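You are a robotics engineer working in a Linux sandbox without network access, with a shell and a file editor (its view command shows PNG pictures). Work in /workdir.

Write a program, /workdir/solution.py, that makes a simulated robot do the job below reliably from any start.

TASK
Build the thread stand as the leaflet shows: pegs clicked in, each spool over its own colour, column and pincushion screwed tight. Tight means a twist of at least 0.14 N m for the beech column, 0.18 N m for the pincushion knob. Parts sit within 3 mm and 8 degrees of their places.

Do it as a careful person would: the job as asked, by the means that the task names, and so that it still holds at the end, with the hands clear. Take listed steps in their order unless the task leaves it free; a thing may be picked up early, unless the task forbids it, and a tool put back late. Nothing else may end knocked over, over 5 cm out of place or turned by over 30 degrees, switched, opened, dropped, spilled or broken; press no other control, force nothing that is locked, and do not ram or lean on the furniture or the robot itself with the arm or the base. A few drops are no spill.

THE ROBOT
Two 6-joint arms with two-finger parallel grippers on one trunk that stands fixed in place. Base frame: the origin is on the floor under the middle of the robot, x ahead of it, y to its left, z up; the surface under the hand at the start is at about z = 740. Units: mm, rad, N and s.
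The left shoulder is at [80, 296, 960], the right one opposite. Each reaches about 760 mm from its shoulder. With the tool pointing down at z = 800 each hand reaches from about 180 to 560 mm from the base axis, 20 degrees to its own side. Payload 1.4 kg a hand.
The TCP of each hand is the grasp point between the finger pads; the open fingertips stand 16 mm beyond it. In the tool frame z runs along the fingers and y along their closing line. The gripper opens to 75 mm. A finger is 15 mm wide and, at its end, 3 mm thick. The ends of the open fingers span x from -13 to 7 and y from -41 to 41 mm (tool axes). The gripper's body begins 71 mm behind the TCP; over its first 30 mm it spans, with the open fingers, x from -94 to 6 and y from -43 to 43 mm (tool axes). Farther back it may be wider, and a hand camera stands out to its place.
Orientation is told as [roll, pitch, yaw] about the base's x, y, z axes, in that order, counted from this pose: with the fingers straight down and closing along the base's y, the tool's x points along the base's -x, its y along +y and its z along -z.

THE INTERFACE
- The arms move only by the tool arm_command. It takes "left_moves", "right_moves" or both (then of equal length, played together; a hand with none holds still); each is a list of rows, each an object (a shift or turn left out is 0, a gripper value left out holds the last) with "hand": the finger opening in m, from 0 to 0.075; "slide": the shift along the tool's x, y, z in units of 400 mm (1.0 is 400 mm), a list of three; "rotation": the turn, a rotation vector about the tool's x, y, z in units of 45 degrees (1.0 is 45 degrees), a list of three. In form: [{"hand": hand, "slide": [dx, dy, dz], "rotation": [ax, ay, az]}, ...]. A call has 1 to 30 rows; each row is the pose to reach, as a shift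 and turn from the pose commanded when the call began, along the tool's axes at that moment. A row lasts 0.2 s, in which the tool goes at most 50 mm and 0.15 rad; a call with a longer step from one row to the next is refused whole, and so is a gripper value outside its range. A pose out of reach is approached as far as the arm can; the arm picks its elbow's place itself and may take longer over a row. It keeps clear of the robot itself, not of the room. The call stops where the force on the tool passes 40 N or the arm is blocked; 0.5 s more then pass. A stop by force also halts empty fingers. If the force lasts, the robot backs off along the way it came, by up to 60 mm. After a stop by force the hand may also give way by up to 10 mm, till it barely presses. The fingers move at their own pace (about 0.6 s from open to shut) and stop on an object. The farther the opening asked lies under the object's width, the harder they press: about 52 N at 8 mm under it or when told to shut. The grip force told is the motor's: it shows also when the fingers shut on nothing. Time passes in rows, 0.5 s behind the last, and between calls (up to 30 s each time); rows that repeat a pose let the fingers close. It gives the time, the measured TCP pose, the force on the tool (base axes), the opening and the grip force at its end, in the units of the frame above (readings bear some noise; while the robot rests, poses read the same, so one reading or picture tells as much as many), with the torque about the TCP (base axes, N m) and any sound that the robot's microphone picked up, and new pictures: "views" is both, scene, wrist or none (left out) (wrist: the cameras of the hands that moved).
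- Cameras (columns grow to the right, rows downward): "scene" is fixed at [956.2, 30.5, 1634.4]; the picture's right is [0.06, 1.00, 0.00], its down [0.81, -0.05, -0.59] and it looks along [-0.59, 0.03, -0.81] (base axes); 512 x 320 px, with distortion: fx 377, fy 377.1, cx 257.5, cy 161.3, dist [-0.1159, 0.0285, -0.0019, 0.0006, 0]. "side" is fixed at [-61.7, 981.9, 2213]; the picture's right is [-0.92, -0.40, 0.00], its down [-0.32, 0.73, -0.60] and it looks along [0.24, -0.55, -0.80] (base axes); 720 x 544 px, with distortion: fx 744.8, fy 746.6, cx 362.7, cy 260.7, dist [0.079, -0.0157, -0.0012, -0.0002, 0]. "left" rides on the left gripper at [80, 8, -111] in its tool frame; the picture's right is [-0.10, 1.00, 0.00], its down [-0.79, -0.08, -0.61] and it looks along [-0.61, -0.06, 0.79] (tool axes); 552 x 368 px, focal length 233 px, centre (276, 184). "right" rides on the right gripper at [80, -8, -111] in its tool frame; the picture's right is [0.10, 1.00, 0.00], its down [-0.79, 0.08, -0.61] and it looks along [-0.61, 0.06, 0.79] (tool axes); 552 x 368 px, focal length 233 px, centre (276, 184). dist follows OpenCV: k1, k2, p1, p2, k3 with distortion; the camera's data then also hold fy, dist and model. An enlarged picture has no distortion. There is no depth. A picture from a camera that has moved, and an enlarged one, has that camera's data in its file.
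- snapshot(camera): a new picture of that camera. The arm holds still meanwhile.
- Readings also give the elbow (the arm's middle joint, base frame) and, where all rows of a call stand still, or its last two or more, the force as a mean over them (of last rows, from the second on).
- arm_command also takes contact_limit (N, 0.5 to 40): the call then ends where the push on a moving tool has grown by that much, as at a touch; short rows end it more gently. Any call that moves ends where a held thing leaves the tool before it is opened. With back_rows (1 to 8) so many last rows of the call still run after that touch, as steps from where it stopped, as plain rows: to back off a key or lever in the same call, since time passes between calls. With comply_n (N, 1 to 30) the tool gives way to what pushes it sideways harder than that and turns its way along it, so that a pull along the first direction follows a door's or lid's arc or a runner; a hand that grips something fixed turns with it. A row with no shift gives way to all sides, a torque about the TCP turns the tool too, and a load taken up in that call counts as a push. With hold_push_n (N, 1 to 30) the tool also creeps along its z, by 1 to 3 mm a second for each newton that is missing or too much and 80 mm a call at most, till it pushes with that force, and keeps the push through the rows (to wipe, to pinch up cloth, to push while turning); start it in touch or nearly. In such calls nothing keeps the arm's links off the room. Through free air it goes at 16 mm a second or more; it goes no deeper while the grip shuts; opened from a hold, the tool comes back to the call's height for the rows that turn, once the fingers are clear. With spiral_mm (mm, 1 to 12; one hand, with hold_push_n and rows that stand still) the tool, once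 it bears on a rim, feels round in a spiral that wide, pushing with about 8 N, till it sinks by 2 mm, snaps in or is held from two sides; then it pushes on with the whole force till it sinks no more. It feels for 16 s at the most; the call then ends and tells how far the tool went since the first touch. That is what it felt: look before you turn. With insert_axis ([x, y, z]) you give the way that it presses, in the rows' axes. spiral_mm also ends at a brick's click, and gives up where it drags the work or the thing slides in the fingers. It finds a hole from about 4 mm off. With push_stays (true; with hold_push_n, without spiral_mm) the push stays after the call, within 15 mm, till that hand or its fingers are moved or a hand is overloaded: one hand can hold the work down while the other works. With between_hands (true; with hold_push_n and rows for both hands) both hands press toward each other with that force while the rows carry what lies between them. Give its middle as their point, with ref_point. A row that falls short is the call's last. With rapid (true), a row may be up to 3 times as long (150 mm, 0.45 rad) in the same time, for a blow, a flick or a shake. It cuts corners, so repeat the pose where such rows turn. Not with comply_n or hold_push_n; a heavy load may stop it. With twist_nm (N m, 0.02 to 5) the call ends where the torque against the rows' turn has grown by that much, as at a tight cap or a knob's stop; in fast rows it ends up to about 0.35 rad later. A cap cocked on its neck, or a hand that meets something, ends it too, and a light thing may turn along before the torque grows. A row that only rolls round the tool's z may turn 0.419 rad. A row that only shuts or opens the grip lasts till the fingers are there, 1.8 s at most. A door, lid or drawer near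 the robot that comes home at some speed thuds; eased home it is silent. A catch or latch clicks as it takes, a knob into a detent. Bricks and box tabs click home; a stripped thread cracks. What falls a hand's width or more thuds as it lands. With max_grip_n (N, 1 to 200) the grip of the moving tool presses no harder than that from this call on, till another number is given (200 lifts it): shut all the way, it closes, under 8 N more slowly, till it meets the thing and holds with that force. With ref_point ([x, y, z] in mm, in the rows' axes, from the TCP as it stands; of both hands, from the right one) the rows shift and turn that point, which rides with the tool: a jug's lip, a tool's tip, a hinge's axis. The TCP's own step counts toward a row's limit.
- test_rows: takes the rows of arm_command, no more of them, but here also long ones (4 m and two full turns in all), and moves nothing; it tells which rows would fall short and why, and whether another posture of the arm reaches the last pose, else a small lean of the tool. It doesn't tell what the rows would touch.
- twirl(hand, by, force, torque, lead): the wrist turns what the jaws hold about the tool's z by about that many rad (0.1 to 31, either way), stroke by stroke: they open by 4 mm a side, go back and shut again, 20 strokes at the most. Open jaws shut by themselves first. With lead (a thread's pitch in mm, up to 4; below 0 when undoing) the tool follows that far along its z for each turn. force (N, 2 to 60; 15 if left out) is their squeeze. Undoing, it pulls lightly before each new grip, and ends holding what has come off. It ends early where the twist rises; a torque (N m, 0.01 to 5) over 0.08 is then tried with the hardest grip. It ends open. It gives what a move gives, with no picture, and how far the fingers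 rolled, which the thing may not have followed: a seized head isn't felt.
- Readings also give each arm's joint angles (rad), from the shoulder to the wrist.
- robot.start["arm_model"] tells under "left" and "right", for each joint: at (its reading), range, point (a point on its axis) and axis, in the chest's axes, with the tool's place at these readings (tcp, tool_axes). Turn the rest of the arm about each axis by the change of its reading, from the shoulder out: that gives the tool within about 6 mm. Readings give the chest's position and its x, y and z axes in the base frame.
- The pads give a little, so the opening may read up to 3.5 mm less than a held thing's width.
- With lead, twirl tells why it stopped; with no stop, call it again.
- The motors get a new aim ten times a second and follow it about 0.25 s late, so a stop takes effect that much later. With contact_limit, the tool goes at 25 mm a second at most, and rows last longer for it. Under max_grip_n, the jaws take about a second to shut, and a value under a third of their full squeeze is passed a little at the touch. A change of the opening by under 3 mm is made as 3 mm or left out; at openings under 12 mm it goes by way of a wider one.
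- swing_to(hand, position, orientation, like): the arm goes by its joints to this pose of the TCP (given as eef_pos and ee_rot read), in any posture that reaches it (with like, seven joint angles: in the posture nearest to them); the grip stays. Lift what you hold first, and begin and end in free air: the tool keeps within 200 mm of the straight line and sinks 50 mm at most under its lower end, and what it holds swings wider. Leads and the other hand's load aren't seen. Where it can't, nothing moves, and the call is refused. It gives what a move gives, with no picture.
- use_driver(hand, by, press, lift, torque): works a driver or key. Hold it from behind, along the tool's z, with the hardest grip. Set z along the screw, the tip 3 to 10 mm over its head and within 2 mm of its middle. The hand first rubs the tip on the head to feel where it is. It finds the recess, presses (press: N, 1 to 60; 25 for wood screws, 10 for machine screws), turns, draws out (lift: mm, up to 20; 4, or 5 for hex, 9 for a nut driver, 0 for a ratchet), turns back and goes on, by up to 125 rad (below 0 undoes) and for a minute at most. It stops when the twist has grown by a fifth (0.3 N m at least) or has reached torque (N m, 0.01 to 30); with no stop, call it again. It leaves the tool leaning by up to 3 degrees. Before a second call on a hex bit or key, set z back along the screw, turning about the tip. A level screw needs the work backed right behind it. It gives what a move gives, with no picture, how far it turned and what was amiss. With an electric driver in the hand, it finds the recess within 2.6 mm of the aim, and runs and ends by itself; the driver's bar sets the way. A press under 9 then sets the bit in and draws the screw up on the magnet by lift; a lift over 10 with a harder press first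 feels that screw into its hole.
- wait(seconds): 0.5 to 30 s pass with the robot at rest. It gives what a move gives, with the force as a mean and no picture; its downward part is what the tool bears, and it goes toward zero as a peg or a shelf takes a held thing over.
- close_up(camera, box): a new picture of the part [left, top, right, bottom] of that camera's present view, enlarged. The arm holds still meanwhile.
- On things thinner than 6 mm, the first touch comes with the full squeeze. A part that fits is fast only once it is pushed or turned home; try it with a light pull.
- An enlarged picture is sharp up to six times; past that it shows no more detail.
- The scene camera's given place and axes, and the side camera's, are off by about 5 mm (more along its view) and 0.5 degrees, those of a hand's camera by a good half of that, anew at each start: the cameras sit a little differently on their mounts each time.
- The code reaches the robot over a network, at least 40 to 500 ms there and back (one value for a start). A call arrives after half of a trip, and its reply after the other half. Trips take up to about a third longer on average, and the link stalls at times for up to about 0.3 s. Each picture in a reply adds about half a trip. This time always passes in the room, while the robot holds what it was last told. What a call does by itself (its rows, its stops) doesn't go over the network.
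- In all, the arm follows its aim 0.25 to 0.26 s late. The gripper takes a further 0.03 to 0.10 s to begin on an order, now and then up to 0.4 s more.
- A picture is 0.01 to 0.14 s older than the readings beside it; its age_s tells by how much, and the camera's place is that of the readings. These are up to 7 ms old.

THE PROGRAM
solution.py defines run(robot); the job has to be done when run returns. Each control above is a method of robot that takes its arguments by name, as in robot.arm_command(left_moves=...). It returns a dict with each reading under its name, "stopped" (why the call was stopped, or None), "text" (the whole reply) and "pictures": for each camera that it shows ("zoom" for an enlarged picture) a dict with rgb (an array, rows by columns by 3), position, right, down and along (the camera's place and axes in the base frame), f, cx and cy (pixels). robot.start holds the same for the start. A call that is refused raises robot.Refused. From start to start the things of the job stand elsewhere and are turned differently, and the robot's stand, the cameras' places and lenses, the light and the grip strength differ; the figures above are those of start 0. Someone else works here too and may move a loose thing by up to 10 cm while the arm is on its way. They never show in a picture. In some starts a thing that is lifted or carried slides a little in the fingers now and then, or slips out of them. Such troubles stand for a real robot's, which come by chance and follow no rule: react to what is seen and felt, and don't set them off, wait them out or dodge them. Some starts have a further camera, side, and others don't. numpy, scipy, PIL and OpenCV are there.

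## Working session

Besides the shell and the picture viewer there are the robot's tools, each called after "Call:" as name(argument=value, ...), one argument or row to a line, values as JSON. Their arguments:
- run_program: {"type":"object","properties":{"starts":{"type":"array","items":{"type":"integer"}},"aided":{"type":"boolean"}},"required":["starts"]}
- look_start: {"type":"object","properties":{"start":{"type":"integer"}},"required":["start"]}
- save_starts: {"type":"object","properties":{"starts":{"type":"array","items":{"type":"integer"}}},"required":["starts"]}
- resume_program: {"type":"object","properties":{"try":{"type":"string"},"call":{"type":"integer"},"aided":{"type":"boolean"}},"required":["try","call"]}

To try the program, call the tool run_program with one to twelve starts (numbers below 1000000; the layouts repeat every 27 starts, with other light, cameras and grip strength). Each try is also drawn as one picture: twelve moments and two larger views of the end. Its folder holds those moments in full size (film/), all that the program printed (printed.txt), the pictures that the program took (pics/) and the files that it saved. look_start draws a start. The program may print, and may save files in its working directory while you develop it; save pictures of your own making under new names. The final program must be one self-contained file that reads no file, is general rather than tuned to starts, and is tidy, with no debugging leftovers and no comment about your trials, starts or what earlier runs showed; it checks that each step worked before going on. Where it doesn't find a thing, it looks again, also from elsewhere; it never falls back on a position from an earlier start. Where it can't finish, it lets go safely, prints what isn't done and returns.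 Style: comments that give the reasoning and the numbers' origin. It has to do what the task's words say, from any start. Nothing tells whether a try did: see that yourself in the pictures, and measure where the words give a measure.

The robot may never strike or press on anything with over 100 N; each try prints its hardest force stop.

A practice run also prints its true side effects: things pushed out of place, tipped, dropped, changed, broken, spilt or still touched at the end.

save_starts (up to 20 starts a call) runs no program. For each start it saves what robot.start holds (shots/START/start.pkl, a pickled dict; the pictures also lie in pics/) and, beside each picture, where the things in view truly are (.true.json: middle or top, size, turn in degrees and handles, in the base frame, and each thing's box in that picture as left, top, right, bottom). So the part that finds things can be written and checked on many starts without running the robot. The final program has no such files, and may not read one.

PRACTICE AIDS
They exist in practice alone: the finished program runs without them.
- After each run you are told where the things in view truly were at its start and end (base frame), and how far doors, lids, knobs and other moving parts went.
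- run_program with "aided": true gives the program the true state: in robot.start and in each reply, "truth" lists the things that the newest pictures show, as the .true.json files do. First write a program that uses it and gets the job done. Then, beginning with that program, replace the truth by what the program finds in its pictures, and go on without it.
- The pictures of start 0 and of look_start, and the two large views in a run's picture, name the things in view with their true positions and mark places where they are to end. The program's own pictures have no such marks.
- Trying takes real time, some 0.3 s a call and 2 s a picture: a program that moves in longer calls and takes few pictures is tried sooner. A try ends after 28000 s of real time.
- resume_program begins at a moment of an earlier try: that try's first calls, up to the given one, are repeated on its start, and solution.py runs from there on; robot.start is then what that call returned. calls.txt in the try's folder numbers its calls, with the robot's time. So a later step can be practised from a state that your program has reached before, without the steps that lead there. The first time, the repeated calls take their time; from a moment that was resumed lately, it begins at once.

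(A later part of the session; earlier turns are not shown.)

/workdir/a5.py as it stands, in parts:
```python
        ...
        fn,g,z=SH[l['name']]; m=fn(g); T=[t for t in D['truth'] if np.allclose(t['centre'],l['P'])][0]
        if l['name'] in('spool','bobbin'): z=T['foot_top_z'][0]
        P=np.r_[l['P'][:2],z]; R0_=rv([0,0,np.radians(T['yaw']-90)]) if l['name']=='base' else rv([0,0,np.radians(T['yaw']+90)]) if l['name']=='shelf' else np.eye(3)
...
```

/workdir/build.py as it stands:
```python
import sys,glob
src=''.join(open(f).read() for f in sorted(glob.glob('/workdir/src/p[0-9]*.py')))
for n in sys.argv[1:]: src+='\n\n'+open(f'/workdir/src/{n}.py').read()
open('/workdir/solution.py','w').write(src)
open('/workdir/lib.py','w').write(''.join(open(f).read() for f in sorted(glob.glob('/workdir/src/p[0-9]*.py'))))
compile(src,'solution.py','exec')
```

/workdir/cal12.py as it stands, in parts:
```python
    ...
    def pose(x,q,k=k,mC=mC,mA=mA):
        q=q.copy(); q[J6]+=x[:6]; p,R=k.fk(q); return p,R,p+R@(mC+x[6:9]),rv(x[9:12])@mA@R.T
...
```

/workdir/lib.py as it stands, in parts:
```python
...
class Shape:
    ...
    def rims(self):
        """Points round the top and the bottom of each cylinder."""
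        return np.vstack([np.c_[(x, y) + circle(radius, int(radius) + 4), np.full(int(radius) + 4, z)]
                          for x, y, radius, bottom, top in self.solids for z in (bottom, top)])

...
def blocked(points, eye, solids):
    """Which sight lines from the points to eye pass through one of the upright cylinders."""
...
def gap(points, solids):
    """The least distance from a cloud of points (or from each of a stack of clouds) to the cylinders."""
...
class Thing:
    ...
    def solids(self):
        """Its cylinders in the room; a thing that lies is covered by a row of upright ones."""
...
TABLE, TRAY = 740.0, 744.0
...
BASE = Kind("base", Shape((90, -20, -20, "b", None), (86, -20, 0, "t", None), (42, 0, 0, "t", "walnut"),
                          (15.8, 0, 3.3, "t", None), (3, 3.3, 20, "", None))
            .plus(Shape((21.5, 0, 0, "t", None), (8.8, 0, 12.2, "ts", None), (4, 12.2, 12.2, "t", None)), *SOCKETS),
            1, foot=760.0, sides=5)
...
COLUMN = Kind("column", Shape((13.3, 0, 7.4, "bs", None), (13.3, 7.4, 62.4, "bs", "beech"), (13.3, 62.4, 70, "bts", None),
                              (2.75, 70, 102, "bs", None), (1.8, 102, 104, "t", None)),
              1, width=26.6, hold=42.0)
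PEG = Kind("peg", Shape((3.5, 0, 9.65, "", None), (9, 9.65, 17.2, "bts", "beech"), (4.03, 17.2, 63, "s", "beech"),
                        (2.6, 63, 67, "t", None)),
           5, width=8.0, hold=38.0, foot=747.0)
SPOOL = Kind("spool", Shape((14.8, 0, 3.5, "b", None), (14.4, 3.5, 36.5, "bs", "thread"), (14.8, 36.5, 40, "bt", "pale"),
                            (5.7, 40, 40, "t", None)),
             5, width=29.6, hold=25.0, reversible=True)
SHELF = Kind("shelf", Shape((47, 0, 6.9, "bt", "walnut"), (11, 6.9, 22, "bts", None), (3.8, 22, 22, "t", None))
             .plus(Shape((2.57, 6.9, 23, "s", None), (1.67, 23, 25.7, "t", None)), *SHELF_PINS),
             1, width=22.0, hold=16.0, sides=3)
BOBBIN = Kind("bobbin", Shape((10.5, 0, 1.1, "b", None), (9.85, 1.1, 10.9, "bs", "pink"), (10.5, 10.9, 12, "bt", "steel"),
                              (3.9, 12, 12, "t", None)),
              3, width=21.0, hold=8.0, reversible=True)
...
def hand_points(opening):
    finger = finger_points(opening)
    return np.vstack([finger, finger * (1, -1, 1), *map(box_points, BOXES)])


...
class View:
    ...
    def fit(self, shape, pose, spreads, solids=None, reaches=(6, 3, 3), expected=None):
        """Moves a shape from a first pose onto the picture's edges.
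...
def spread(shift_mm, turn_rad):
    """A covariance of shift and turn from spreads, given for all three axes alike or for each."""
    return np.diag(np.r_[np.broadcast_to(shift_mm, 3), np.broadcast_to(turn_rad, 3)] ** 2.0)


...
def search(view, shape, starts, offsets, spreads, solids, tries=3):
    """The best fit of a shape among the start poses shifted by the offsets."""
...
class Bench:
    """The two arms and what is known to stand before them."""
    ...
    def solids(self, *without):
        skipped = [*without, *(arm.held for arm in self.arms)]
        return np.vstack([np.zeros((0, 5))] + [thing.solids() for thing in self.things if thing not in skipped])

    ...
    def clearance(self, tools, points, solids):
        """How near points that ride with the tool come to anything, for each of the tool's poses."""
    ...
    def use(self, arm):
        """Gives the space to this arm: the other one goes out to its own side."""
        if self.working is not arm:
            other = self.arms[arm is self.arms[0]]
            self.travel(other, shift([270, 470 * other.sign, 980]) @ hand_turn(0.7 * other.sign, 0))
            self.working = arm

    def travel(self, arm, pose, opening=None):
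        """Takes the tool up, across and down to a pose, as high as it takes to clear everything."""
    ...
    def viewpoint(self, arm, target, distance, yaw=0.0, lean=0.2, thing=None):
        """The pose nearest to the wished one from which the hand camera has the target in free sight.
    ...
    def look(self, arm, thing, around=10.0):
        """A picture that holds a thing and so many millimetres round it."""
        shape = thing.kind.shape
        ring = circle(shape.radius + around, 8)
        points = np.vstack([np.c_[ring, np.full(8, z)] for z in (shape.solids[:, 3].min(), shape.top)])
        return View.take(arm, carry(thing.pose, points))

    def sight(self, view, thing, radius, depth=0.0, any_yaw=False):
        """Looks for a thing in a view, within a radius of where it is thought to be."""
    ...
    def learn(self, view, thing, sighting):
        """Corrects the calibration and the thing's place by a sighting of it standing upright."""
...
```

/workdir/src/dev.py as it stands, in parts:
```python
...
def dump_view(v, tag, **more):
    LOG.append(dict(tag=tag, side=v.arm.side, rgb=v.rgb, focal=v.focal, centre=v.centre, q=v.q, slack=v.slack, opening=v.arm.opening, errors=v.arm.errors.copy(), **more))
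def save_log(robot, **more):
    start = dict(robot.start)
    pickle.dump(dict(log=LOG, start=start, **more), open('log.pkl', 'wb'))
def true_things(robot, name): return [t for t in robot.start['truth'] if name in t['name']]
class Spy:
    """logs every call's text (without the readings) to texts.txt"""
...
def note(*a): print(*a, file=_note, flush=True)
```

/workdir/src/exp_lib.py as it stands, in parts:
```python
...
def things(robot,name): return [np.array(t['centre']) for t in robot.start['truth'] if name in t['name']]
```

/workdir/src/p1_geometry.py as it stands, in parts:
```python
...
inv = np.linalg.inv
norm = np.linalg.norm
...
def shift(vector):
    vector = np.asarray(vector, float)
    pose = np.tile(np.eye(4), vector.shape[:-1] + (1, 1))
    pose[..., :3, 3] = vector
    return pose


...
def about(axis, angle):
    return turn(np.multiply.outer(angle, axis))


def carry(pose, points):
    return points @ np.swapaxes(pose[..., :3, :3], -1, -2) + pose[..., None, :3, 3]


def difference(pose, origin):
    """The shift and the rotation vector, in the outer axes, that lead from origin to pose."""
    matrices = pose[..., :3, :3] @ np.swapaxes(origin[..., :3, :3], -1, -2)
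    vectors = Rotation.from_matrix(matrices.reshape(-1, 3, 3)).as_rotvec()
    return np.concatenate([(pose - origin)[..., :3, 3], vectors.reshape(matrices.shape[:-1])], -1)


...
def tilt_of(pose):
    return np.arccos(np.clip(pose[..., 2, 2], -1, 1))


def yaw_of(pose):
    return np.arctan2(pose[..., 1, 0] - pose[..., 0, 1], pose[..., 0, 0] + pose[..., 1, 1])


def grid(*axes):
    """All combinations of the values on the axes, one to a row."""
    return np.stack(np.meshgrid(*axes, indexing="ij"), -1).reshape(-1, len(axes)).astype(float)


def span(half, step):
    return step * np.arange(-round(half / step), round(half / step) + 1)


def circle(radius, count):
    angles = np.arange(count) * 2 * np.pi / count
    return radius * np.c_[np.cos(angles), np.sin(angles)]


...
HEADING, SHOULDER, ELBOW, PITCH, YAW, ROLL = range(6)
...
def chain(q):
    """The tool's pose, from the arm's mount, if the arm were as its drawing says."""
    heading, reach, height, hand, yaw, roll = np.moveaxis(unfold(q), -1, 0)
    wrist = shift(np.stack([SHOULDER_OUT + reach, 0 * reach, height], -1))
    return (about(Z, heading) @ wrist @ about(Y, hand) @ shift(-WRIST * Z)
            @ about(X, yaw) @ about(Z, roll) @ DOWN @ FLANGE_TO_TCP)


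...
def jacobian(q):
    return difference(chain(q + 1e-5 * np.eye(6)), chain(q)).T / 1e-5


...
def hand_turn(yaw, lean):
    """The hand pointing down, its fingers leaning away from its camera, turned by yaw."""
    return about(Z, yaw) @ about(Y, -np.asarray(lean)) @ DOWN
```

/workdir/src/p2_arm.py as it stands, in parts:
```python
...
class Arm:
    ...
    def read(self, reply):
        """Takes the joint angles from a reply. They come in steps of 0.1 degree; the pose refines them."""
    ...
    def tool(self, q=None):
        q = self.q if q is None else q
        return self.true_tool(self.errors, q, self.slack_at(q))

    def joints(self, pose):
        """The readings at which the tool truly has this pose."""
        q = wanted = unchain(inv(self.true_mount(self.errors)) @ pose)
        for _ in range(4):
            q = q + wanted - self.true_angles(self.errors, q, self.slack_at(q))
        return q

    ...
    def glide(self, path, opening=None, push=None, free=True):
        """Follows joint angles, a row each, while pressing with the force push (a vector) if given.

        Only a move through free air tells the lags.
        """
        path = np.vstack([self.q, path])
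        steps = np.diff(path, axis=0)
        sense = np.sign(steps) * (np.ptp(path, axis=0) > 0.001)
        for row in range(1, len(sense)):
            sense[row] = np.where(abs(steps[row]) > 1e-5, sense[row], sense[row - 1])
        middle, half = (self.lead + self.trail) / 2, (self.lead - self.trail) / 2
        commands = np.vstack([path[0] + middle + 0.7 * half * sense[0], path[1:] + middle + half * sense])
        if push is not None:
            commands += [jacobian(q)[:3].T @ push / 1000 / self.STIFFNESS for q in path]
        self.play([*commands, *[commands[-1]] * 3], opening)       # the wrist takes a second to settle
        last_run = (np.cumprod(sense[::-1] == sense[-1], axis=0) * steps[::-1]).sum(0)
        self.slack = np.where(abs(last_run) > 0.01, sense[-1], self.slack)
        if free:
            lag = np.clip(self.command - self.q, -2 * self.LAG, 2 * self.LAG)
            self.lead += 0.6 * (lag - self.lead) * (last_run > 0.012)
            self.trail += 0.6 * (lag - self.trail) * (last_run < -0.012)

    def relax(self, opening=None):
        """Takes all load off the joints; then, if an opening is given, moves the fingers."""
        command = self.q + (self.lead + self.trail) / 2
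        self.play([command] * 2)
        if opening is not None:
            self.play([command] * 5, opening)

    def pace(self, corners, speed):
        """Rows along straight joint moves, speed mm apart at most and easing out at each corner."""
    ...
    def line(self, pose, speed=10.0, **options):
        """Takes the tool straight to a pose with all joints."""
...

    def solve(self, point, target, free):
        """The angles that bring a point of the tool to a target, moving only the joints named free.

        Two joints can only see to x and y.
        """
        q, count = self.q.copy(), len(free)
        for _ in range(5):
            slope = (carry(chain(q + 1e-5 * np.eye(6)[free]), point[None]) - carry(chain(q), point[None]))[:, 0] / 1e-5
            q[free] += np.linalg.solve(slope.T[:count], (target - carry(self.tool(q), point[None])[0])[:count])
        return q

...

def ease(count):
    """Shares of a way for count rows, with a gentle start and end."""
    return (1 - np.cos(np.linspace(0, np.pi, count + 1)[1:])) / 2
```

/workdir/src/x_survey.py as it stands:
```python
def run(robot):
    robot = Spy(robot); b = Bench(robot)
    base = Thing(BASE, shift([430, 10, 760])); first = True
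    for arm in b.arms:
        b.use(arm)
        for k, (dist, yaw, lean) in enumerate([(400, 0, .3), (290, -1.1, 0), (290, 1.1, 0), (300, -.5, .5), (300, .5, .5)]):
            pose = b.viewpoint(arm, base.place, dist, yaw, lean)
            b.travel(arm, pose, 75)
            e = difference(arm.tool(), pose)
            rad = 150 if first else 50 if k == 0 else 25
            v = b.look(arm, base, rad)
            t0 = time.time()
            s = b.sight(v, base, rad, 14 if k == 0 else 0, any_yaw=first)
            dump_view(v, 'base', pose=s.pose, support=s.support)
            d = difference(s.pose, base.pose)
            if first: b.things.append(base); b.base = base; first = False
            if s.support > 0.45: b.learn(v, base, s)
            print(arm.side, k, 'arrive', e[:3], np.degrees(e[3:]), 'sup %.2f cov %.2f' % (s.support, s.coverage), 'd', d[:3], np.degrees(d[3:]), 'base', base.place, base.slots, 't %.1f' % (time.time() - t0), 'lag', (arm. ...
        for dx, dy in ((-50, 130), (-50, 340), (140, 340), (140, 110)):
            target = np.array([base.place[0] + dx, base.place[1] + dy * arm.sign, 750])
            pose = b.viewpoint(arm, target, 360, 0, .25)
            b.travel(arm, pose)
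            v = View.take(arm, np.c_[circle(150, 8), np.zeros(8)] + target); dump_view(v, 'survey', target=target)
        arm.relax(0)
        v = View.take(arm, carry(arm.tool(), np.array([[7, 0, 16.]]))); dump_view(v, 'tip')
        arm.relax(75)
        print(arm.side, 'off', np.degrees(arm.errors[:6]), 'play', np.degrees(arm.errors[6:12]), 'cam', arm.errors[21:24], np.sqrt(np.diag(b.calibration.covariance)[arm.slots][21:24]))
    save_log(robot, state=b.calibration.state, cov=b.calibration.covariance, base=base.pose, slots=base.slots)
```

View /workdir/v/a.png

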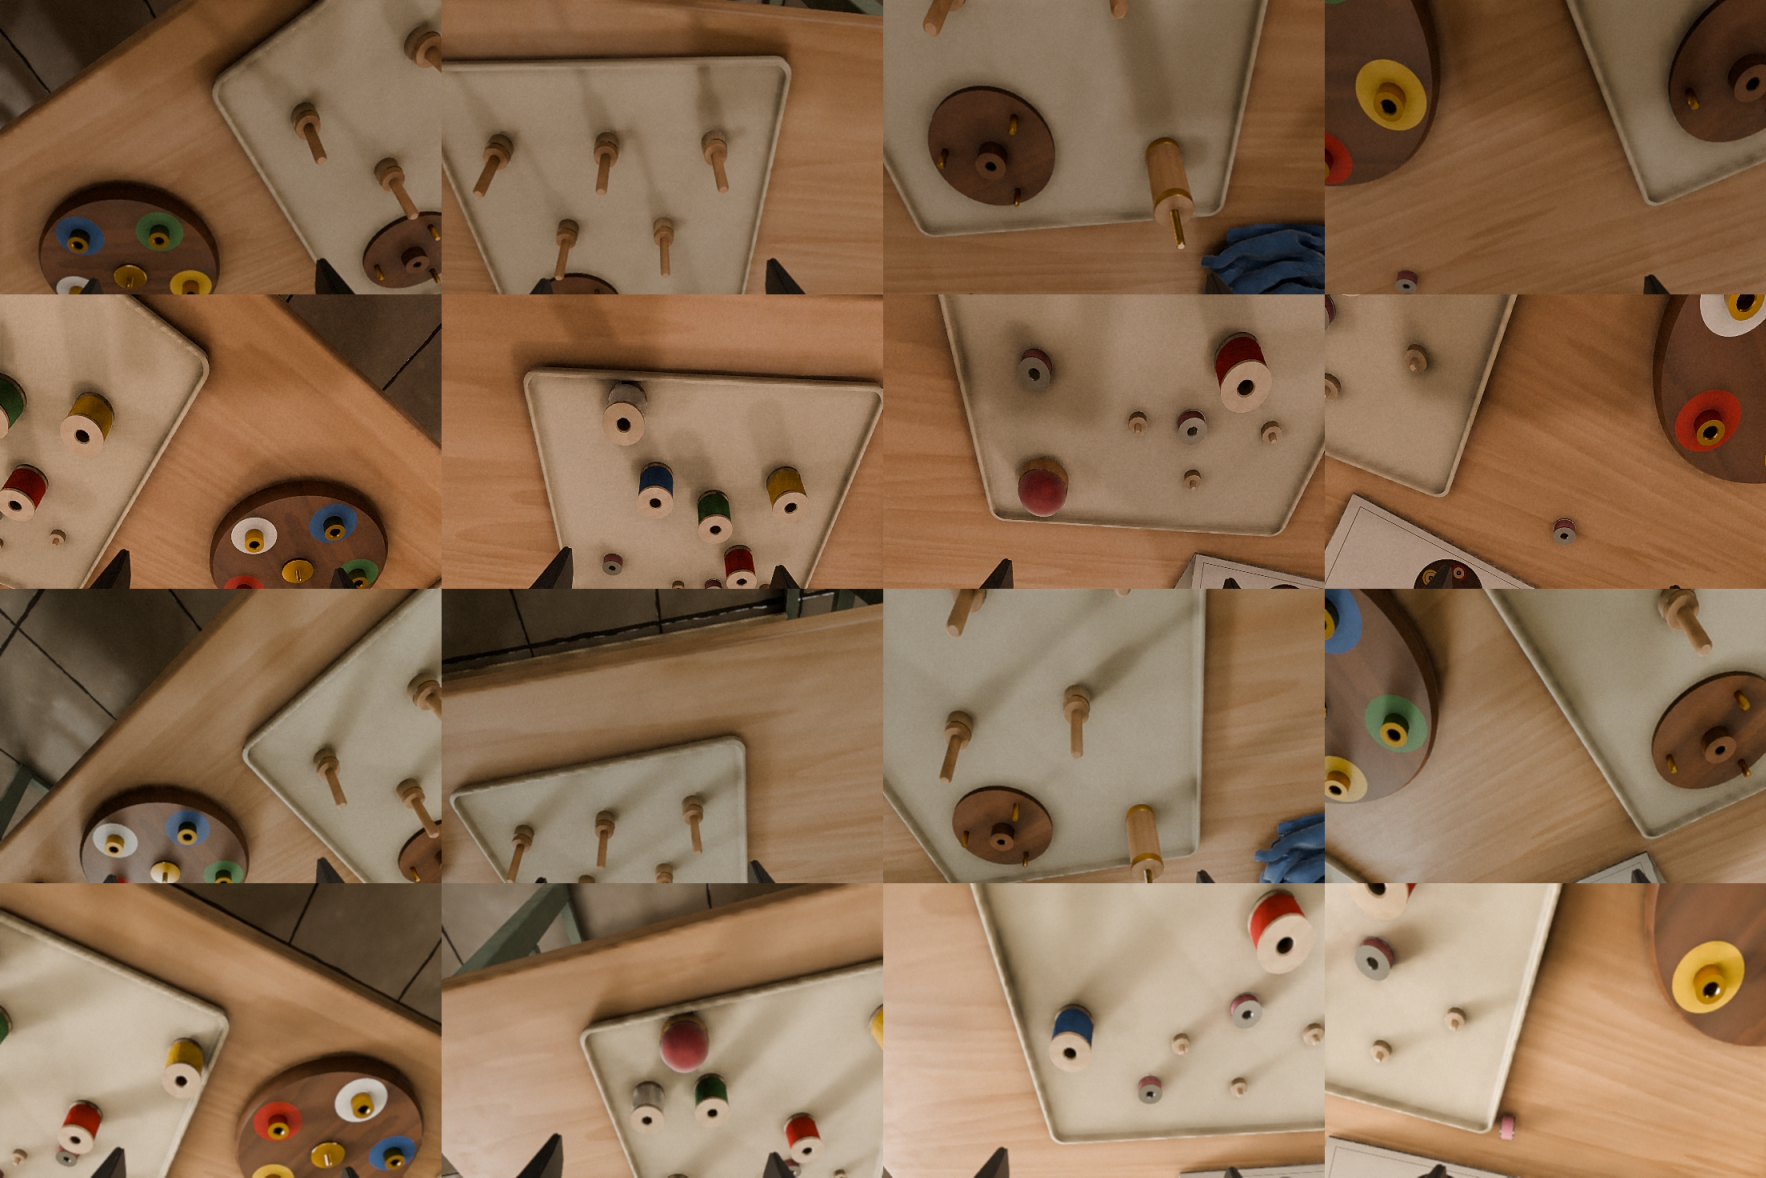

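```bash
cd /workdir && python3 - <<'EOF'
p='/workdir/src/p2_arm.py'; s=open(p).read()
old=s[s.index("    def solve(self, point"):s.index("def ease(count)")]
new='''    # The last millimetres. Heading and elbow stick and then jump by millimetres, so they rest. The wrist
    # moves finely and does the aiming, which tilts the hand by a degree at most; then the shoulder alone
    # swings the hand down on a known arc.

    def poised(self, pose, height):
        """The tool's pose from which the shoulder alone lowers it by height to this pose."""
        q = self.joints(pose)
        q[SHOULDER] += height / jacobian(q)[2, SHOULDER]
        return self.tool(q)

    def solve(self, point, target):
        """The angles that take a point of the tool to a target by shoulder and wrist alone."""
        q, free = self.q.copy(), [SHOULDER, PITCH, YAW]
        for _ in range(5):
            slope = carry(chain(q + 1e-5 * np.eye(6)[free]), point[None]) - carry(chain(q), point[None])
            q[free] += np.linalg.solve(slope[:, 0].T / 1e-5, target - carry(self.tool(q), point[None])[0])
        return q

    def aim(self, point, target, within=0.3):
        """Turns the wrist so that the shoulder's arc takes a point of the tool through a target."""
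        for _ in range(4):
            q = self.solve(point, target)
            q[SHOULDER] = self.q[SHOULDER]
            if norm(carry(self.tool(q), point[None]) - carry(self.tool(), point[None])) < within:
                break
            self.glide(self.pace([q], 4.0))

    def land(self, point, *targets, **options):
        """Lowers a point of the tool through the targets."""
        self.glide(self.pace([self.solve(point, target) for target in targets], 3.0), **options)


'''
s=s.replace(old,new)
s=s.replace('''            commands += [jacobian(q)[:3].T @ push / 1000 / self.STIFFNESS for q in path]''','''            ramp = np.minimum(np.arange(len(path)) / min(4, len(steps)), 1)
            commands += ramp[:, None] * [jacobian(q)[:3].T @ push / 1000 / self.STIFFNESS for q in path]''')
open(p,'w').write(s)
EOF
cat > src/p6_plan.py <<'EOF'


# ---------------------------------------------------------------------------------------- choosing grips

YAWS = np.radians(np.arange(0, 360, 10))
LEANS = np.radians(np.arange(-60, 61, 5))
PICK_PLAY, RELEASE_PLAY = 18.0, 10.0      # the fingers open this much wider than the part


def pad(lean):
    """The point of the pads that goes onto a part's axis, set so that a leaning axis stays between them."""
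    return np.array([0.5 + 4 * np.sin(lean), 0.0, 11.0])


def grips(kind, lean):
    """The tool's poses round a part, in the part's axes."""
    return shift(kind.hold * Z) @ hand_turn(YAWS, lean) @ shift(-pad(lean))


def rate(bench, arm, tools, opening, solids, watch):
    """The cost of working at each of these poses; infinite where the arm can't or the hand doesn't fit."""
    cost = np.full(len(tools), np.inf)
    margin = arm.margin(tools)
    able = margin > 0
    if able.any():
        tools, q = tools[able], arm.joints(tools[able])
        room = bench.clearance(tools, hand_points(opening), solids)
        eyes = (tools @ arm.lens)[:, :3, 3]
        hidden = np.array([blocked(watch, eye, solids).mean() for eye in eyes])
        cost[able] = (np.where(room > 2, 4 * np.maximum(1 - room / 14, 0) ** 2, np.inf) + 2 * hidden
                      + np.maximum(1 - margin[able] / 0.3, 0) + 0.1 * q[:, ROLL] ** 2)
    return cost


def rate_picks(bench, arm, thing, lean):
    """The grips on a thing at one lean, and their costs."""
    kind, own = thing.kind, grips(thing.kind, lean)
    tools = thing.pose @ own
    watch = carry(thing.pose, kind.shape.rims()[::4])
    cost = rate(bench, arm, tools, kind.width + PICK_PLAY, bench.solids(thing), watch)
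    able = np.flatnonzero(np.isfinite(cost))
    if len(able):
        points = hand_points(kind.width + 8)
        fits = gap(carry(own[able], points), kind.shape.solids) > 1.5
        fits &= carry(tools[able], points)[..., 2].min(1) > carry(thing.pose, kind.shape.rims())[:, 2].min() - 1
        cost[able[~fits]] = np.inf
    return own, cost


def rate_places(bench, arm, kind, grasp, seat, depth):
    """The tool's poses that set a part, held as grasp says, on a seat, and their costs.

    It goes on straight from depth above.
    """
    tools = seat @ about(Z, YAWS) @ inv(grasp)
    watch = carry(seat, np.c_[circle(kind.shape.radius + 3, 8), np.full(8, depth + 1)])
    cost = rate(bench, arm, tools, kind.width + RELEASE_PLAY, bench.solids(), watch)
    margin = arm.margin(shift(depth * Z) @ tools)
    return tools, np.where(margin > 0, cost + np.maximum(1 - margin / 0.3, 0), np.inf)
EOF
cat > src/x_col.py <<'EOF'
def calibrate(b, arm, base, first):
    b.use(arm)
    for k, (dist, yaw, lean) in enumerate([(400, 0, .3), (290, -1.1, 0), (290, 1.1, 0), (300, 0, .55)]):
        b.travel(arm, b.viewpoint(arm, base.place, dist, yaw, lean), 75)
        rad = 150 if first else 50 if k == 0 else 25
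        v = b.look(arm, base, rad); s = b.sight(v, base, rad, 14 if k == 0 else 0, any_yaw=first)
        if first: b.things.append(base); b.base = base; first = False
        b.learn(v, base, s); dump_view(v, 'base', pose=base.pose)
def from_truth(b, robot):
    T = true_things(robot, 'base')[0]; d = b.base.place - T['centre']; d[2] = 0
    for name, kind in (('column', COLUMN), ('peg', PEG), ('shelf', SHELF), ('cotton', SPOOL), ('pink', BOBBIN)):
        for t in true_things(robot, name):
            b.things.append(Thing(kind, shift(np.r_[t['centre'][:2], t['foot_top_z'][0]] + d) @ about(Z, np.radians(t['yaw'] + 90))))
    b.floor = TRAY
def tell(robot, *names):
    note('   truth', [(t['name'][-6:], t['centre'], t['yaw'], t['tilt']) for t in robot.truth if any(n in t['name'] for n in names)])
def err(arm, pose):
    e = difference(arm.tool(), pose); return f'{e[:3]} {np.degrees(e[3:])}'
def state(arm): return f'z {arm.tool()[2,3]:.1f} F {arm.force} M {arm.moment} w {arm.opening} lag {((arm.command-arm.q)*1e3).round()}'
def pick(b, arm, thing, lean):
    own, cost = rate_picks(b, arm, thing, lean); g = own[cost.argmin()]; kind = thing.kind
    b.travel(arm, shift(60 * Z) @ thing.pose @ g, kind.width + PICK_PLAY)
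    v = b.look(arm, thing, 25); s = b.sight(v, thing, 20); d = difference(s.pose, thing.pose); b.learn(v, thing, s); dump_view(v, 'pick', kind=kind.name, pose=thing.pose)
    own, cost = rate_picks(b, arm, thing, lean); g = own[cost.argmin()]
    note('pick', thing, 'sup %.2f' % s.support, d[:3], np.degrees(d[3:]), 'now', thing.place, 'cost', cost.min())
    goal = thing.pose @ g; P = arm.poised(goal, 14)
    arm.line(P); note('  poised', err(arm, P))
    target = carry(goal, pad(lean)[None])[0]
    arm.aim(pad(lean), target, 0.6); arm.land(pad(lean), target); note('  landed', carry(arm.tool(), pad(lean)[None])[0] - target, err(arm, goal))
    arm.grasp = inv(arm.tool()) @ thing.pose
    arm.relax(0); note('  shut', state(arm))
    arm.held = thing; thing.slots = None
    P = shift(30 * Z) @ arm.tool(); arm.line(P); note('  lifted', err(arm, P), state(arm))
def gauge(b, arm):
    thing = arm.held; thing.pose = arm.tool() @ arm.grasp
    v = b.look(arm, thing, 8); R = np.kron(np.eye(2), v.tool[:3, :3])
    s = search(v, thing.kind.shape, [thing.pose], grid(span(5, 1.2), span(2.4, 1.2), span(4, 4)) @ v.tool[:3, :3].T, R @ spread((4, 2, 4), (0.02, 0.05, 0.02)) @ R.T, None)
    g = inv(v.tool) @ s.pose; d = difference(g, arm.grasp); arm.grasp = g; dump_view(v, 'held', kind=thing.kind.name, pose=s.pose)
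    note('  held sup %.2f' % s.support, d[:3], np.degrees(d[3:]), 'sd', np.sqrt(np.diag(s.covariance)[:3]), np.degrees(np.sqrt(np.diag(s.covariance)[3:])), 'grasp', g[:3, 3])
def see_base(b, arm):
    v = b.look(arm, b.base, 5); s = b.sight(v, b.base, 7); d = difference(s.pose, b.base.pose); b.learn(v, b.base, s); dump_view(v, 'base', pose=b.base.pose)
    note('  base sup %.2f cov %.2f' % (s.support, s.coverage), d[:3], np.degrees(d[3:]), b.base.place, np.degrees(yaw_of(b.base.pose)).round(1))
def enter(b, arm, seat, depth, yaw_wish=None, beyond=6):
    kind = arm.held.kind
    tools, cost = rate_places(b, arm, kind, arm.grasp, b.base.pose @ seat, depth)
    if yaw_wish is not None: cost = np.where(np.isfinite(cost), abs(arm.joints(tools)[:, ROLL] - yaw_wish), np.inf)
    k = cost.argmin()
    def goal(): return shift(depth * Z) @ b.base.pose @ seat @ about(Z, YAWS[k]) @ inv(arm.grasp)
    P = arm.poised(goal(), 16); b.travel(arm, P); note(' hover', err(arm, P))
    gauge(b, arm); see_base(b, arm); tell(b.robot, 'base', kind.name)
    foot = arm.grasp[:3, 3]; mouth = (b.base.pose @ seat)[:3, 3] + depth * Z
    arm.aim(foot, mouth); note('  aimed', (arm.solve(foot, mouth) - arm.q) * 1e3, 'tilt at touch %.2f' % np.degrees(tilt_of(arm.tool(arm.solve(foot, mouth)) @ arm.grasp)))
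    arm.land(foot, mouth, mouth - beyond * Z, free=False)
    note('  entered', carry(arm.tool(), foot[None])[0] - mouth, state(arm), repr(arm.heard.count('lick')))
def setup(robot):
    robot = Spy(robot); b = Bench(robot); base = Thing(BASE, shift([430, 10, 760])); arm = b.arms[0]
    calibrate(b, arm, base, True); from_truth(b, robot); return robot, b, arm
def run(robot):
    robot, b, arm = setup(robot)
    try:
        col = [t for t in b.things if t.kind is COLUMN][0]
        pick(b, arm, col, 0.0)
        enter(b, arm, shift(3.3 * Z), 16.7, 1.3, 10)
        gauge(b, arm); see_base(b, arm); tell(robot, 'base', 'column')
        arm.glide([arm.q] * 4, push=-8 * Z, free=False); note(' pushed', state(arm))
        for stroke in range(7):
            axis = shift(b.base.place); T0 = arm.tool(); done = 0
            for part in range(5):
                T = arm.tool(); T1 = T0.copy(); T1[2, 3] = T[2, 3]
                ang = -0.5 * part - 0.5 * ease(8)
                arm.glide(arm.joints(axis @ about(Z, ang) @ inv(axis) @ T1), push=-8 * Z, free=False)
                note(' turn', stroke, part, err(arm, axis @ about(Z, ang[-1]) @ inv(axis) @ T1), state(arm))
            arm.relax(40); see_base(b, arm); tell(robot, 'base', 'column')
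            axis2 = shift(b.base.place); T1 = axis2 @ inv(axis) @ T0; T1[2, 3] = arm.tool()[2, 3]
            arm.glide(arm.joints(axis2 @ about(Z, -2.5 + 2.5 * ease(28)) @ inv(axis2) @ T1)); note(' back', err(arm, T1))
            arm.relax(0)
        arm.relax(50)
    finally:
        save_log(robot, state=b.calibration.state, cov=b.calibration.covariance)
EOF
python3 build.py dev x_col
```

```text
(no output)
```

Call:
run_program(
  starts=[12],
  aided=true,
)

```text
start 12: the program ran to its end; ended at 301 s after 116 calls; force stops 0; side effects: none; picture: runs/013_start12/film.png
truly, at the start (base frame, mm): thread stand base middle [321.0, -3.0, 760.0], turned -36.0 degrees; cotton spool middle [280.0, -239.0, 764.0], turned -87.0 degrees; cotton spool middle [325.0, -196.0, 764.0], turned -28.0 degrees; cotton spool middle [380.0, -353.0, 764.0], turned -167.0 degrees; cotton spool middle [471.0, -300.0, 764.0], turned -60.0 degrees; cotton spool middle [319.0, -359.0, 764.0], turned 41.0 degrees; bobbin shelf middle [479.0, 259.0, 757.0], turned -70.0 degrees; pink bobbin middle [209.0, -212.0, 750.0], turned 175.0 degrees; pink bobbin middle [339.0, -299.0, 750.0], turned -127.0 degrees; pink bobbin middle [373.0, -247.0, 750.0], turned -168.0 degrees; beech column middle [493.0, 389.0, 796.0], turned -90.0 degrees; spool peg middle [293.0, 393.0, 780.0], turned -90.0 degrees; spool peg middle [294.0, 308.0, 780.0], turned -90.0 degrees; spool peg middle [294.0, 223.0, 780.0], turned -90.0 degrees; spool peg middle [373.0, 353.0, 780.0], turned -90.0 degrees; spool peg middle [374.0, 263.0, 780.0], turned -90.0 degrees
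truly, at the end (base frame, mm): thread stand base middle [321.0, -3.0, 760.0], turned -36.0 degrees; cotton spool middle [280.0, -239.0, 764.0], turned -87.0 degrees; cotton spool middle [325.0, -196.0, 764.0], turned -28.0 degrees; cotton spool middle [380.0, -353.0, 764.0], turned -167.0 degrees; cotton spool middle [471.0, -300.0, 764.0], turned -60.0 degrees; cotton spool middle [319.0, -359.0, 764.0], turned 41.0 degrees; bobbin shelf middle [479.0, 259.0, 757.0], turned -70.0 degrees; pink bobbin middle [209.0, -212.0, 750.0], turned 175.0 degrees; pink bobbin middle [339.0, -299.0, 750.0], turned -127.0 degrees; pink bobbin middle [373.0, -247.0, 750.0], turned -168.0 degrees; beech column middle [321.0, -3.0, 820.0], turned 12.0 degrees; spool peg middle [293.0, 393.0, 780.0], turned -90.0 degrees; spool peg middle [294.0, 308.0, 780.0], turned -90.0 degrees; spool peg middle [294.0, 223.0, 780.0], turned -90.0 degrees; spool peg middle [373.0, 353.0, 780.0], turned -90.0 degrees; spool peg middle [374.0, 263.0, 780.0], turned -90.0 degrees
```

```bash
cd /workdir && d=$(ls -d runs/* | tail -1); cat $d/notes.txt | cut -c1-230; grep -v '| $' $d/texts.txt | cut -c1-200 | head -20
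```

```text
pick column sup 0.58 [ 0.42 -4.49 -4.36] [-0.62  0.07  1.03] now [472.04 382.88 741.71] cost 0.00023281143248960742
  poised [-0.42  0.41  0.  ] [-0.1   0.12 -0.1 ]
  landed [2.58 0.61 0.42] [2.45 0.63 0.43] [-0.11 -0.69 -0.01]
  shut z 796.4 F [3.  0.3 0.5] M [ 0.01  0.11 -0.02] w 25.5 lag [-0. -1. -1. -4. -1.  3.]
  lifted [-1.51 -0.67 -3.42] [-0.16  0.69 -0.08] z 823.0 F [ 0.5  0.6 -5.8] M [ 0.06 -0.17 -0.01] w 25.5 lag [ -3. -44. -19.  21.   2.   4.]
 hover [-0.31 -0.73  1.19] [-0.36  0.4   0.37]
  held sup 0.70 [ 0.56 -1.4   1.28] [ 0.93 -0.24 -0.01] sd [0.22 0.13 0.43] [0.14 0.23 1.14] grasp [ 4.2  -1.28 54.67]
  base sup 0.66 cov 0.86 [-0.84 -1.39  2.05] [ 0.   -0.04 -0.01] [297.83  -7.42 760.28] 16.3
   truth [('d base', [321.0, -3.0, 760.0], -36.0, 0), ('column', [326.0, -6.0, 845.0], -75.0, 3)]
  aimed [ 0.   34.56  0.   -0.09  1.79  0.  ] tilt at touch 0.91
  entered [ 2.29 -2.4  -1.95] z 833.0 F [-6.   6.8  6.3] M [0.29 0.02 0.  ] w 25.5 lag [ -1.  52.  -5. -28. -12.   1.] 0
  held sup 0.68 [-0.57  0.11 -0.37] [-0.17  0.01  0.  ] sd [0.22 0.13 0.42] [0.13 0.22 1.15] grasp [ 3.63 -1.17 54.3 ]
  base sup 0.67 cov 0.85 [-1.47 -0.38 -1.31] [-0.12  0.38 -0.06] [300.75  -4.26 759.76] 17.0
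   truth [('d base', [321.0, -3.0, 760.0], -36.0, 0), ('column', [326.0, -3.0, 832.0], -75.0, 1)]
 pushed z 833.6 F [ 3.3 -3.1  6.5] M [ 0.02  0.22 -0.05] w 25.5 lag [-1. 33. 25.  3. 33. -4.]
 turn 0 0 [-2.    0.82 -0.59] [0.49 0.69 0.23] z 833.0 F [-6.8  6.5  8. ] M [0.1 0.  0.1] w 25.5 lag [ -5.  61.   9.   5.  19. -21.]
 turn 0 1 [-2.24  1.63 -0.15] [0.58 0.51 0.41] z 832.9 F [-4.9  7.1  7.2] M [0.21 0.02 0.12] w 25.5 lag [ -5.  65.   3.  -1.   4. -22.]
 turn 0 2 [-1.65  5.63 -1.56] [0.6  0.15 0.33] z 831.3 F [ 3.4 -3.5  1.2] M [0.16 0.01 0.1 ] w 25.5 lag [ -9.  10.  14.  14. -15. -14.]
 turn 0 3 [ 1.78  5.21 -7.82] [ 0.94 -0.05  0.97] z 823.5 F [ 5.1 -5.3  2.6] M [-0.15 -0.26  0.15] w 25.5 lag [-13. -13.  26. -24. -35. -19.]
 turn 0 4 [ 3.6   3.99 -0.8 ] [ 0.27 -0.6   1.33] z 822.7 F [ 5.1 -4.6  6. ] M [-0.17 -0.06  0.15] w 25.5 lag [-15.   1.  32. -21. -47. -21.]
  base sup 0.66 cov 0.85 [ 0.45  2.   -0.31] [ 0.37  0.4  -0.12] [300.41  -4.91 759.85] 16.9
   truth [('d base', [321.0, -3.0, 760.0], -36.0, 0), ('column', [321.0, -3.0, 822.0], 144.0, 0)]
 back [-0.24 -1.32  0.16] [-0.32 -0.37 -0.31]
 turn 1 0 [-1.69  0.41 -1.56] [0.64 0.63 0.16] z 822.6 F [-6.6  7.3  7.7] M [ 0.09 -0.2   0.1 ] w 25.6 lag [ -3.  56.  13.   4.  16. -21.]
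 turn 1 1 [-1.27  0.27 -0.19] [0.5  0.52 0.47] z 822.4 F [-5.4  7.6  9.1] M [ 0.03 -0.12  0.13] w 25.5 lag [ -5.  59.  12.  -5.   5. -23.]
 turn 1 2 [-0.64  0.23  1.38] [ 0.04 -0.17  0.43] z 823.8 F [ 6.5 -7.3  5.7] M [ 0.14 -0.08  0.15] w 25.5 lag [ -4.   9.  32.   5. -13. -21.]
 turn 1 3 [ 0.03  0.79 -1.67] [ 0.01 -0.08  0.41] z 822.2 F [ 5.3 -4.5  5.1] M [ 0.09 -0.12  0.21] w 25.5 lag [ -7.   3.  29. -25. -26. -16.]
 turn 1 4 [ 0.4   0.35 -0.3 ] [-0.14 -0.29  0.78] z 821.9 F [ 6.2 -8.1  5.7] M [0.22 0.08 0.16] w 25.5 lag [ -6.   5.  32. -15. -38. -21.]
  base sup 0.65 cov 0.85 [ 0.24 -0.01 -0.23] [0.13 0.1  0.11] [300.4   -5.14 759.84] 17.0
   truth [('d base', [321.0, -3.0, 760.0], -36.0, 0), ('column', [321.0, -3.0, 822.0], 4.0, 0)]
 back [-0.42  0.31  0.6 ] [-0.01 -0.14  0.04]
 turn 2 0 [-1.56  0.2  -1.54] [0.5  0.53 0.82] z 822.1 F [-3.4  2.9  7.8] M [0.58 0.19 0.16] w 25.6 lag [ -4.  59.   7.   9.  16. -32.]
 turn 2 1 [-1.43  0.02 -0.31] [0.38 0.26 0.38] z 821.8 F [-6.5  7.   8.7] M [ 0.15 -0.14  0.15] w 25.6 lag [ -3.  63.   6.   2.   3. -24.]
 turn 2 2 [-0.97 -0.03  1.6 ] [ 0.27 -0.01  0.36] z 823.4 F [ 7.1 -8.8  6.2] M [0.31 0.01 0.14] w 25.6 lag [ -3.   7.  37.  -1. -13. -21.]
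 turn 2 3 [-0.48  0.8  -1.48] [ 0.43 -0.16  0.54] z 821.9 F [ 6.5 -8.9  5. ] M [ 0.18 -0.18  0.15] w 25.6 lag [ -4.   2.  33. -31. -31. -21.]
 turn 2 4 [-0.13  0.67 -0.43] [ 0.07 -0.21  0.58] z 821.4 F [ 4.  -8.7  5.2] M [ 0.09 -0.3   0.2 ] w 25.6 lag [ -5.   6.  30. -18. -39. -18.]
  base sup 0.66 cov 0.85 [ 0.39 -0.13  0.17] [ 0.05  0.04 -0.01] [302.05  -4.23 760.01] 17.2
   truth [('d base', [321.0, -3.0, 760.0], -36.0, 0), ('column', [321.0, -3.0, 821.0], -139.0, 0)]
 back [ 0.06 -0.46 -0.03] [-0.03 -0.07 -0.  ]
 turn 3 0 [-2.34 -0.14 -1.54] [0.46 0.66 0.75] z 821.2 F [-5.1  4.8  8.3] M [0.42 0.15 0.14] w 25.5 lag [ -3.  59.   7.   8.  18. -32.]
 turn 3 1 [-2.03 -0.1  -0.39] [0.54 0.33 0.36] z 820.8 F [-6.1  6.6  8.3] M [ 0.2  -0.05  0.17] w 25.5 lag [ -2.  62.   8.  -2.   2. -25.]
 turn 3 2 [-1.33 -0.08  1.61] [ 0.41 -0.08  0.23] z 822.4 F [ 8.2 -9.8  7.3] M [0.45 0.13 0.19] w 25.5 lag [ -1.   6.  38.  -3. -16. -21.]
 turn 3 3 [-0.99  0.77 -1.41] [ 0.38 -0.21  0.47] z 821.0 F [ 5.8 -8.3  5.4] M [ 0.31 -0.04  0.15] w 25.5 lag [ -3.   4.  29. -28. -31. -21.]
 turn 3 4 [-0.83  0.8  -0.42] [ 0.01 -0.24  0.62] z 820.5 F [ 4.2 -7.4  6.2] M [ 0.14 -0.17  0.15] w 25.5 lag [ -4.   9.  26. -14. -39. -20.]
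  base sup 0.65 cov 0.85 [-0.1  -0.17 -0.43] [ 0.1   0.02 -0.07] [302.54  -3.72 759.76] 17.3
   truth [('d base', [321.0, -3.0, 760.0], -36.0, 0), ('column', [321.0, -3.0, 821.0], 78.0, 0)]
 back [ 0.42 -0.62 -0.18] [ 0.08  0.12 -0.1 ]
 turn 4 0 [-2.18  0.48 -1.43] [0.51 0.57 0.18] z 819.4 F [-6.8  7.7  6.4] M [ 0.14 -0.13  0.12] w 25.5 lag [ -3.  60.   7.   7.  16. -21.]
 turn 4 1 [-1.57  0.18 -0.11] [0.4  0.33 0.47] z 819.3 F [-6.2  7.   7.9] M [ 0.27 -0.06  0.12] w 25.5 lag [ -4.  63.   6.  -1.   3. -24.]
 turn 4 2 [-1.22  0.43  1.51] [0.31 0.07 0.49] z 820.8 F [ 6.4 -8.5  5.4] M [ 0.29 -0.05  0.15] w 25.5 lag [ -4.   4.  41.  -2. -14. -22.]
 turn 4 3 [-0.75  1.15 -1.55] [ 0.05 -0.15  0.57] z 819.2 F [ 2.5 -3.4  4.8] M [ 0.16 -0.13  0.15] w 25.5 lag [ -5.   5.  27. -24. -28. -20.]
 turn 4 4 [-0.31  1.03 -0.3 ] [-0.1  -0.21  0.38] z 818.9 F [ 5.4 -7.5  6.5] M [0.27 0.02 0.13] w 25.5 lag [ -6.   7.  29. -15. -38. -14.]
  base sup 0.65 cov 0.85 [-0.04  0.28 -0.07] [ 0.07  0.02 -0.  ] [302.58  -3.35 759.82] 17.3
   truth [('d base', [321.0, -3.0, 760.0], -36.0, 0), ('column', [321.0, -3.0, 821.0], -63.0, 0)]
 back [-0.01  0.28  0.46] [ 0.11  0.13 -0.03]
 turn 5 0 [-2.09 -0.53 -1.65] [0.39 0.64 0.54] z 818.3 F [-2.4  3.1  7.5] M [0.37 0.04 0.12] w 25.6 lag [ -3.  58.   9.   7.  19. -28.]
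 turn 5 1 [-1.7   0.12 -0.36] [0.33 0.52 0.19] z 818.0 F [-5.3  6.5  8.3] M [ 0.11 -0.25  0.13] w 25.6 lag [ -4.  61.   8.  -2.   6. -19.]
 turn 5 2 [-1.48  0.93 -0.07] [-0.01 -0.09  0.49] z 817.9 F [ 6.9 -8.4  6.6] M [0.4  0.15 0.13] w 25.6 lag [ -4.  13.  27. -35. -13. -22.]
 turn 5 3 [-1.08  0.77  0.09] [-0.17 -0.02  0.87] z 818.0 F [ 3.1 -4.1  4.8] M [-0.01 -0.15  0.15] w 25.6 lag [ -6.   8.  30. -31. -24. -24.]
 turn 5 4 [-0.56  0.69 -0.21] [-0.15  0.09  0.6 ] z 817.8 F [ 5.3 -6.2  6.5] M [ 0.07 -0.12  0.15] w 25.6 lag [ -7.   4.  36. -23. -34. -16.]
  base sup 0.66 cov 0.85 [-0.13 -0.18  0.08] [-0.    0.09  0.01] [302.49  -3.5  759.94] 17.4
   truth [('d base', [321.0, -3.0, 760.0], -36.0, 0), ('column', [321.0, -3.0, 820.0], 155.0, 0)]
 back [ 0.6   0.19 -0.07] [ 0.05 -0.18  0.18]
 turn 6 0 [-1.99 -0.19 -1.58] [0.45 0.65 0.78] z 816.9 F [-5.4  4.9  7.5] M [0.27 0.18 0.14] w 25.5 lag [ -4.  58.   8.   6.  18. -31.]
 turn 6 1 [-1.78  0.11 -0.27] [0.36 0.61 0.23] z 816.7 F [-6.5  7.2  7.8] M [ 0.06 -0.21  0.13] w 25.5 lag [ -4.  60.  10.  -4.   7. -19.]
 turn 6 2 [-1.46  0.9   0.4 ] [0.11 0.04 0.36] z 817.1 F [  6.3 -10.1   6.8] M [0.42 0.1  0.15] w 25.5 lag [ -4.  10.  32. -41. -12. -19.]
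 turn 6 3 [-0.91  1.03 -0.5 ] [-0.07 -0.03  0.67] z 816.6 F [ 4.5 -5.7  5.9] M [ 0.05 -0.09  0.17] w 25.5 lag [ -6.   7.  30. -29. -25. -21.]
 turn 6 4 [-0.36  0.95 -0.25] [-0.12 -0.02  0.87] z 816.3 F [ 5.5 -7.8  6.1] M [ 0.11 -0.06  0.14] w 25.5 lag [ -7.   5.  34. -21. -35. -21.]
  base sup 0.66 cov 0.85 [ 0.11 -0.13 -0.02] [ 0.04  0.04 -0.04] [303.    -3.26 759.95] 17.4
   truth [('d base', [321.0, -3.0, 760.0], -36.0, 0), ('column', [321.0, -3.0, 820.0], 12.0, 0)]
 back [-1.12  0.36 -0.44] [ 0.23  0.14 -0.28]
```

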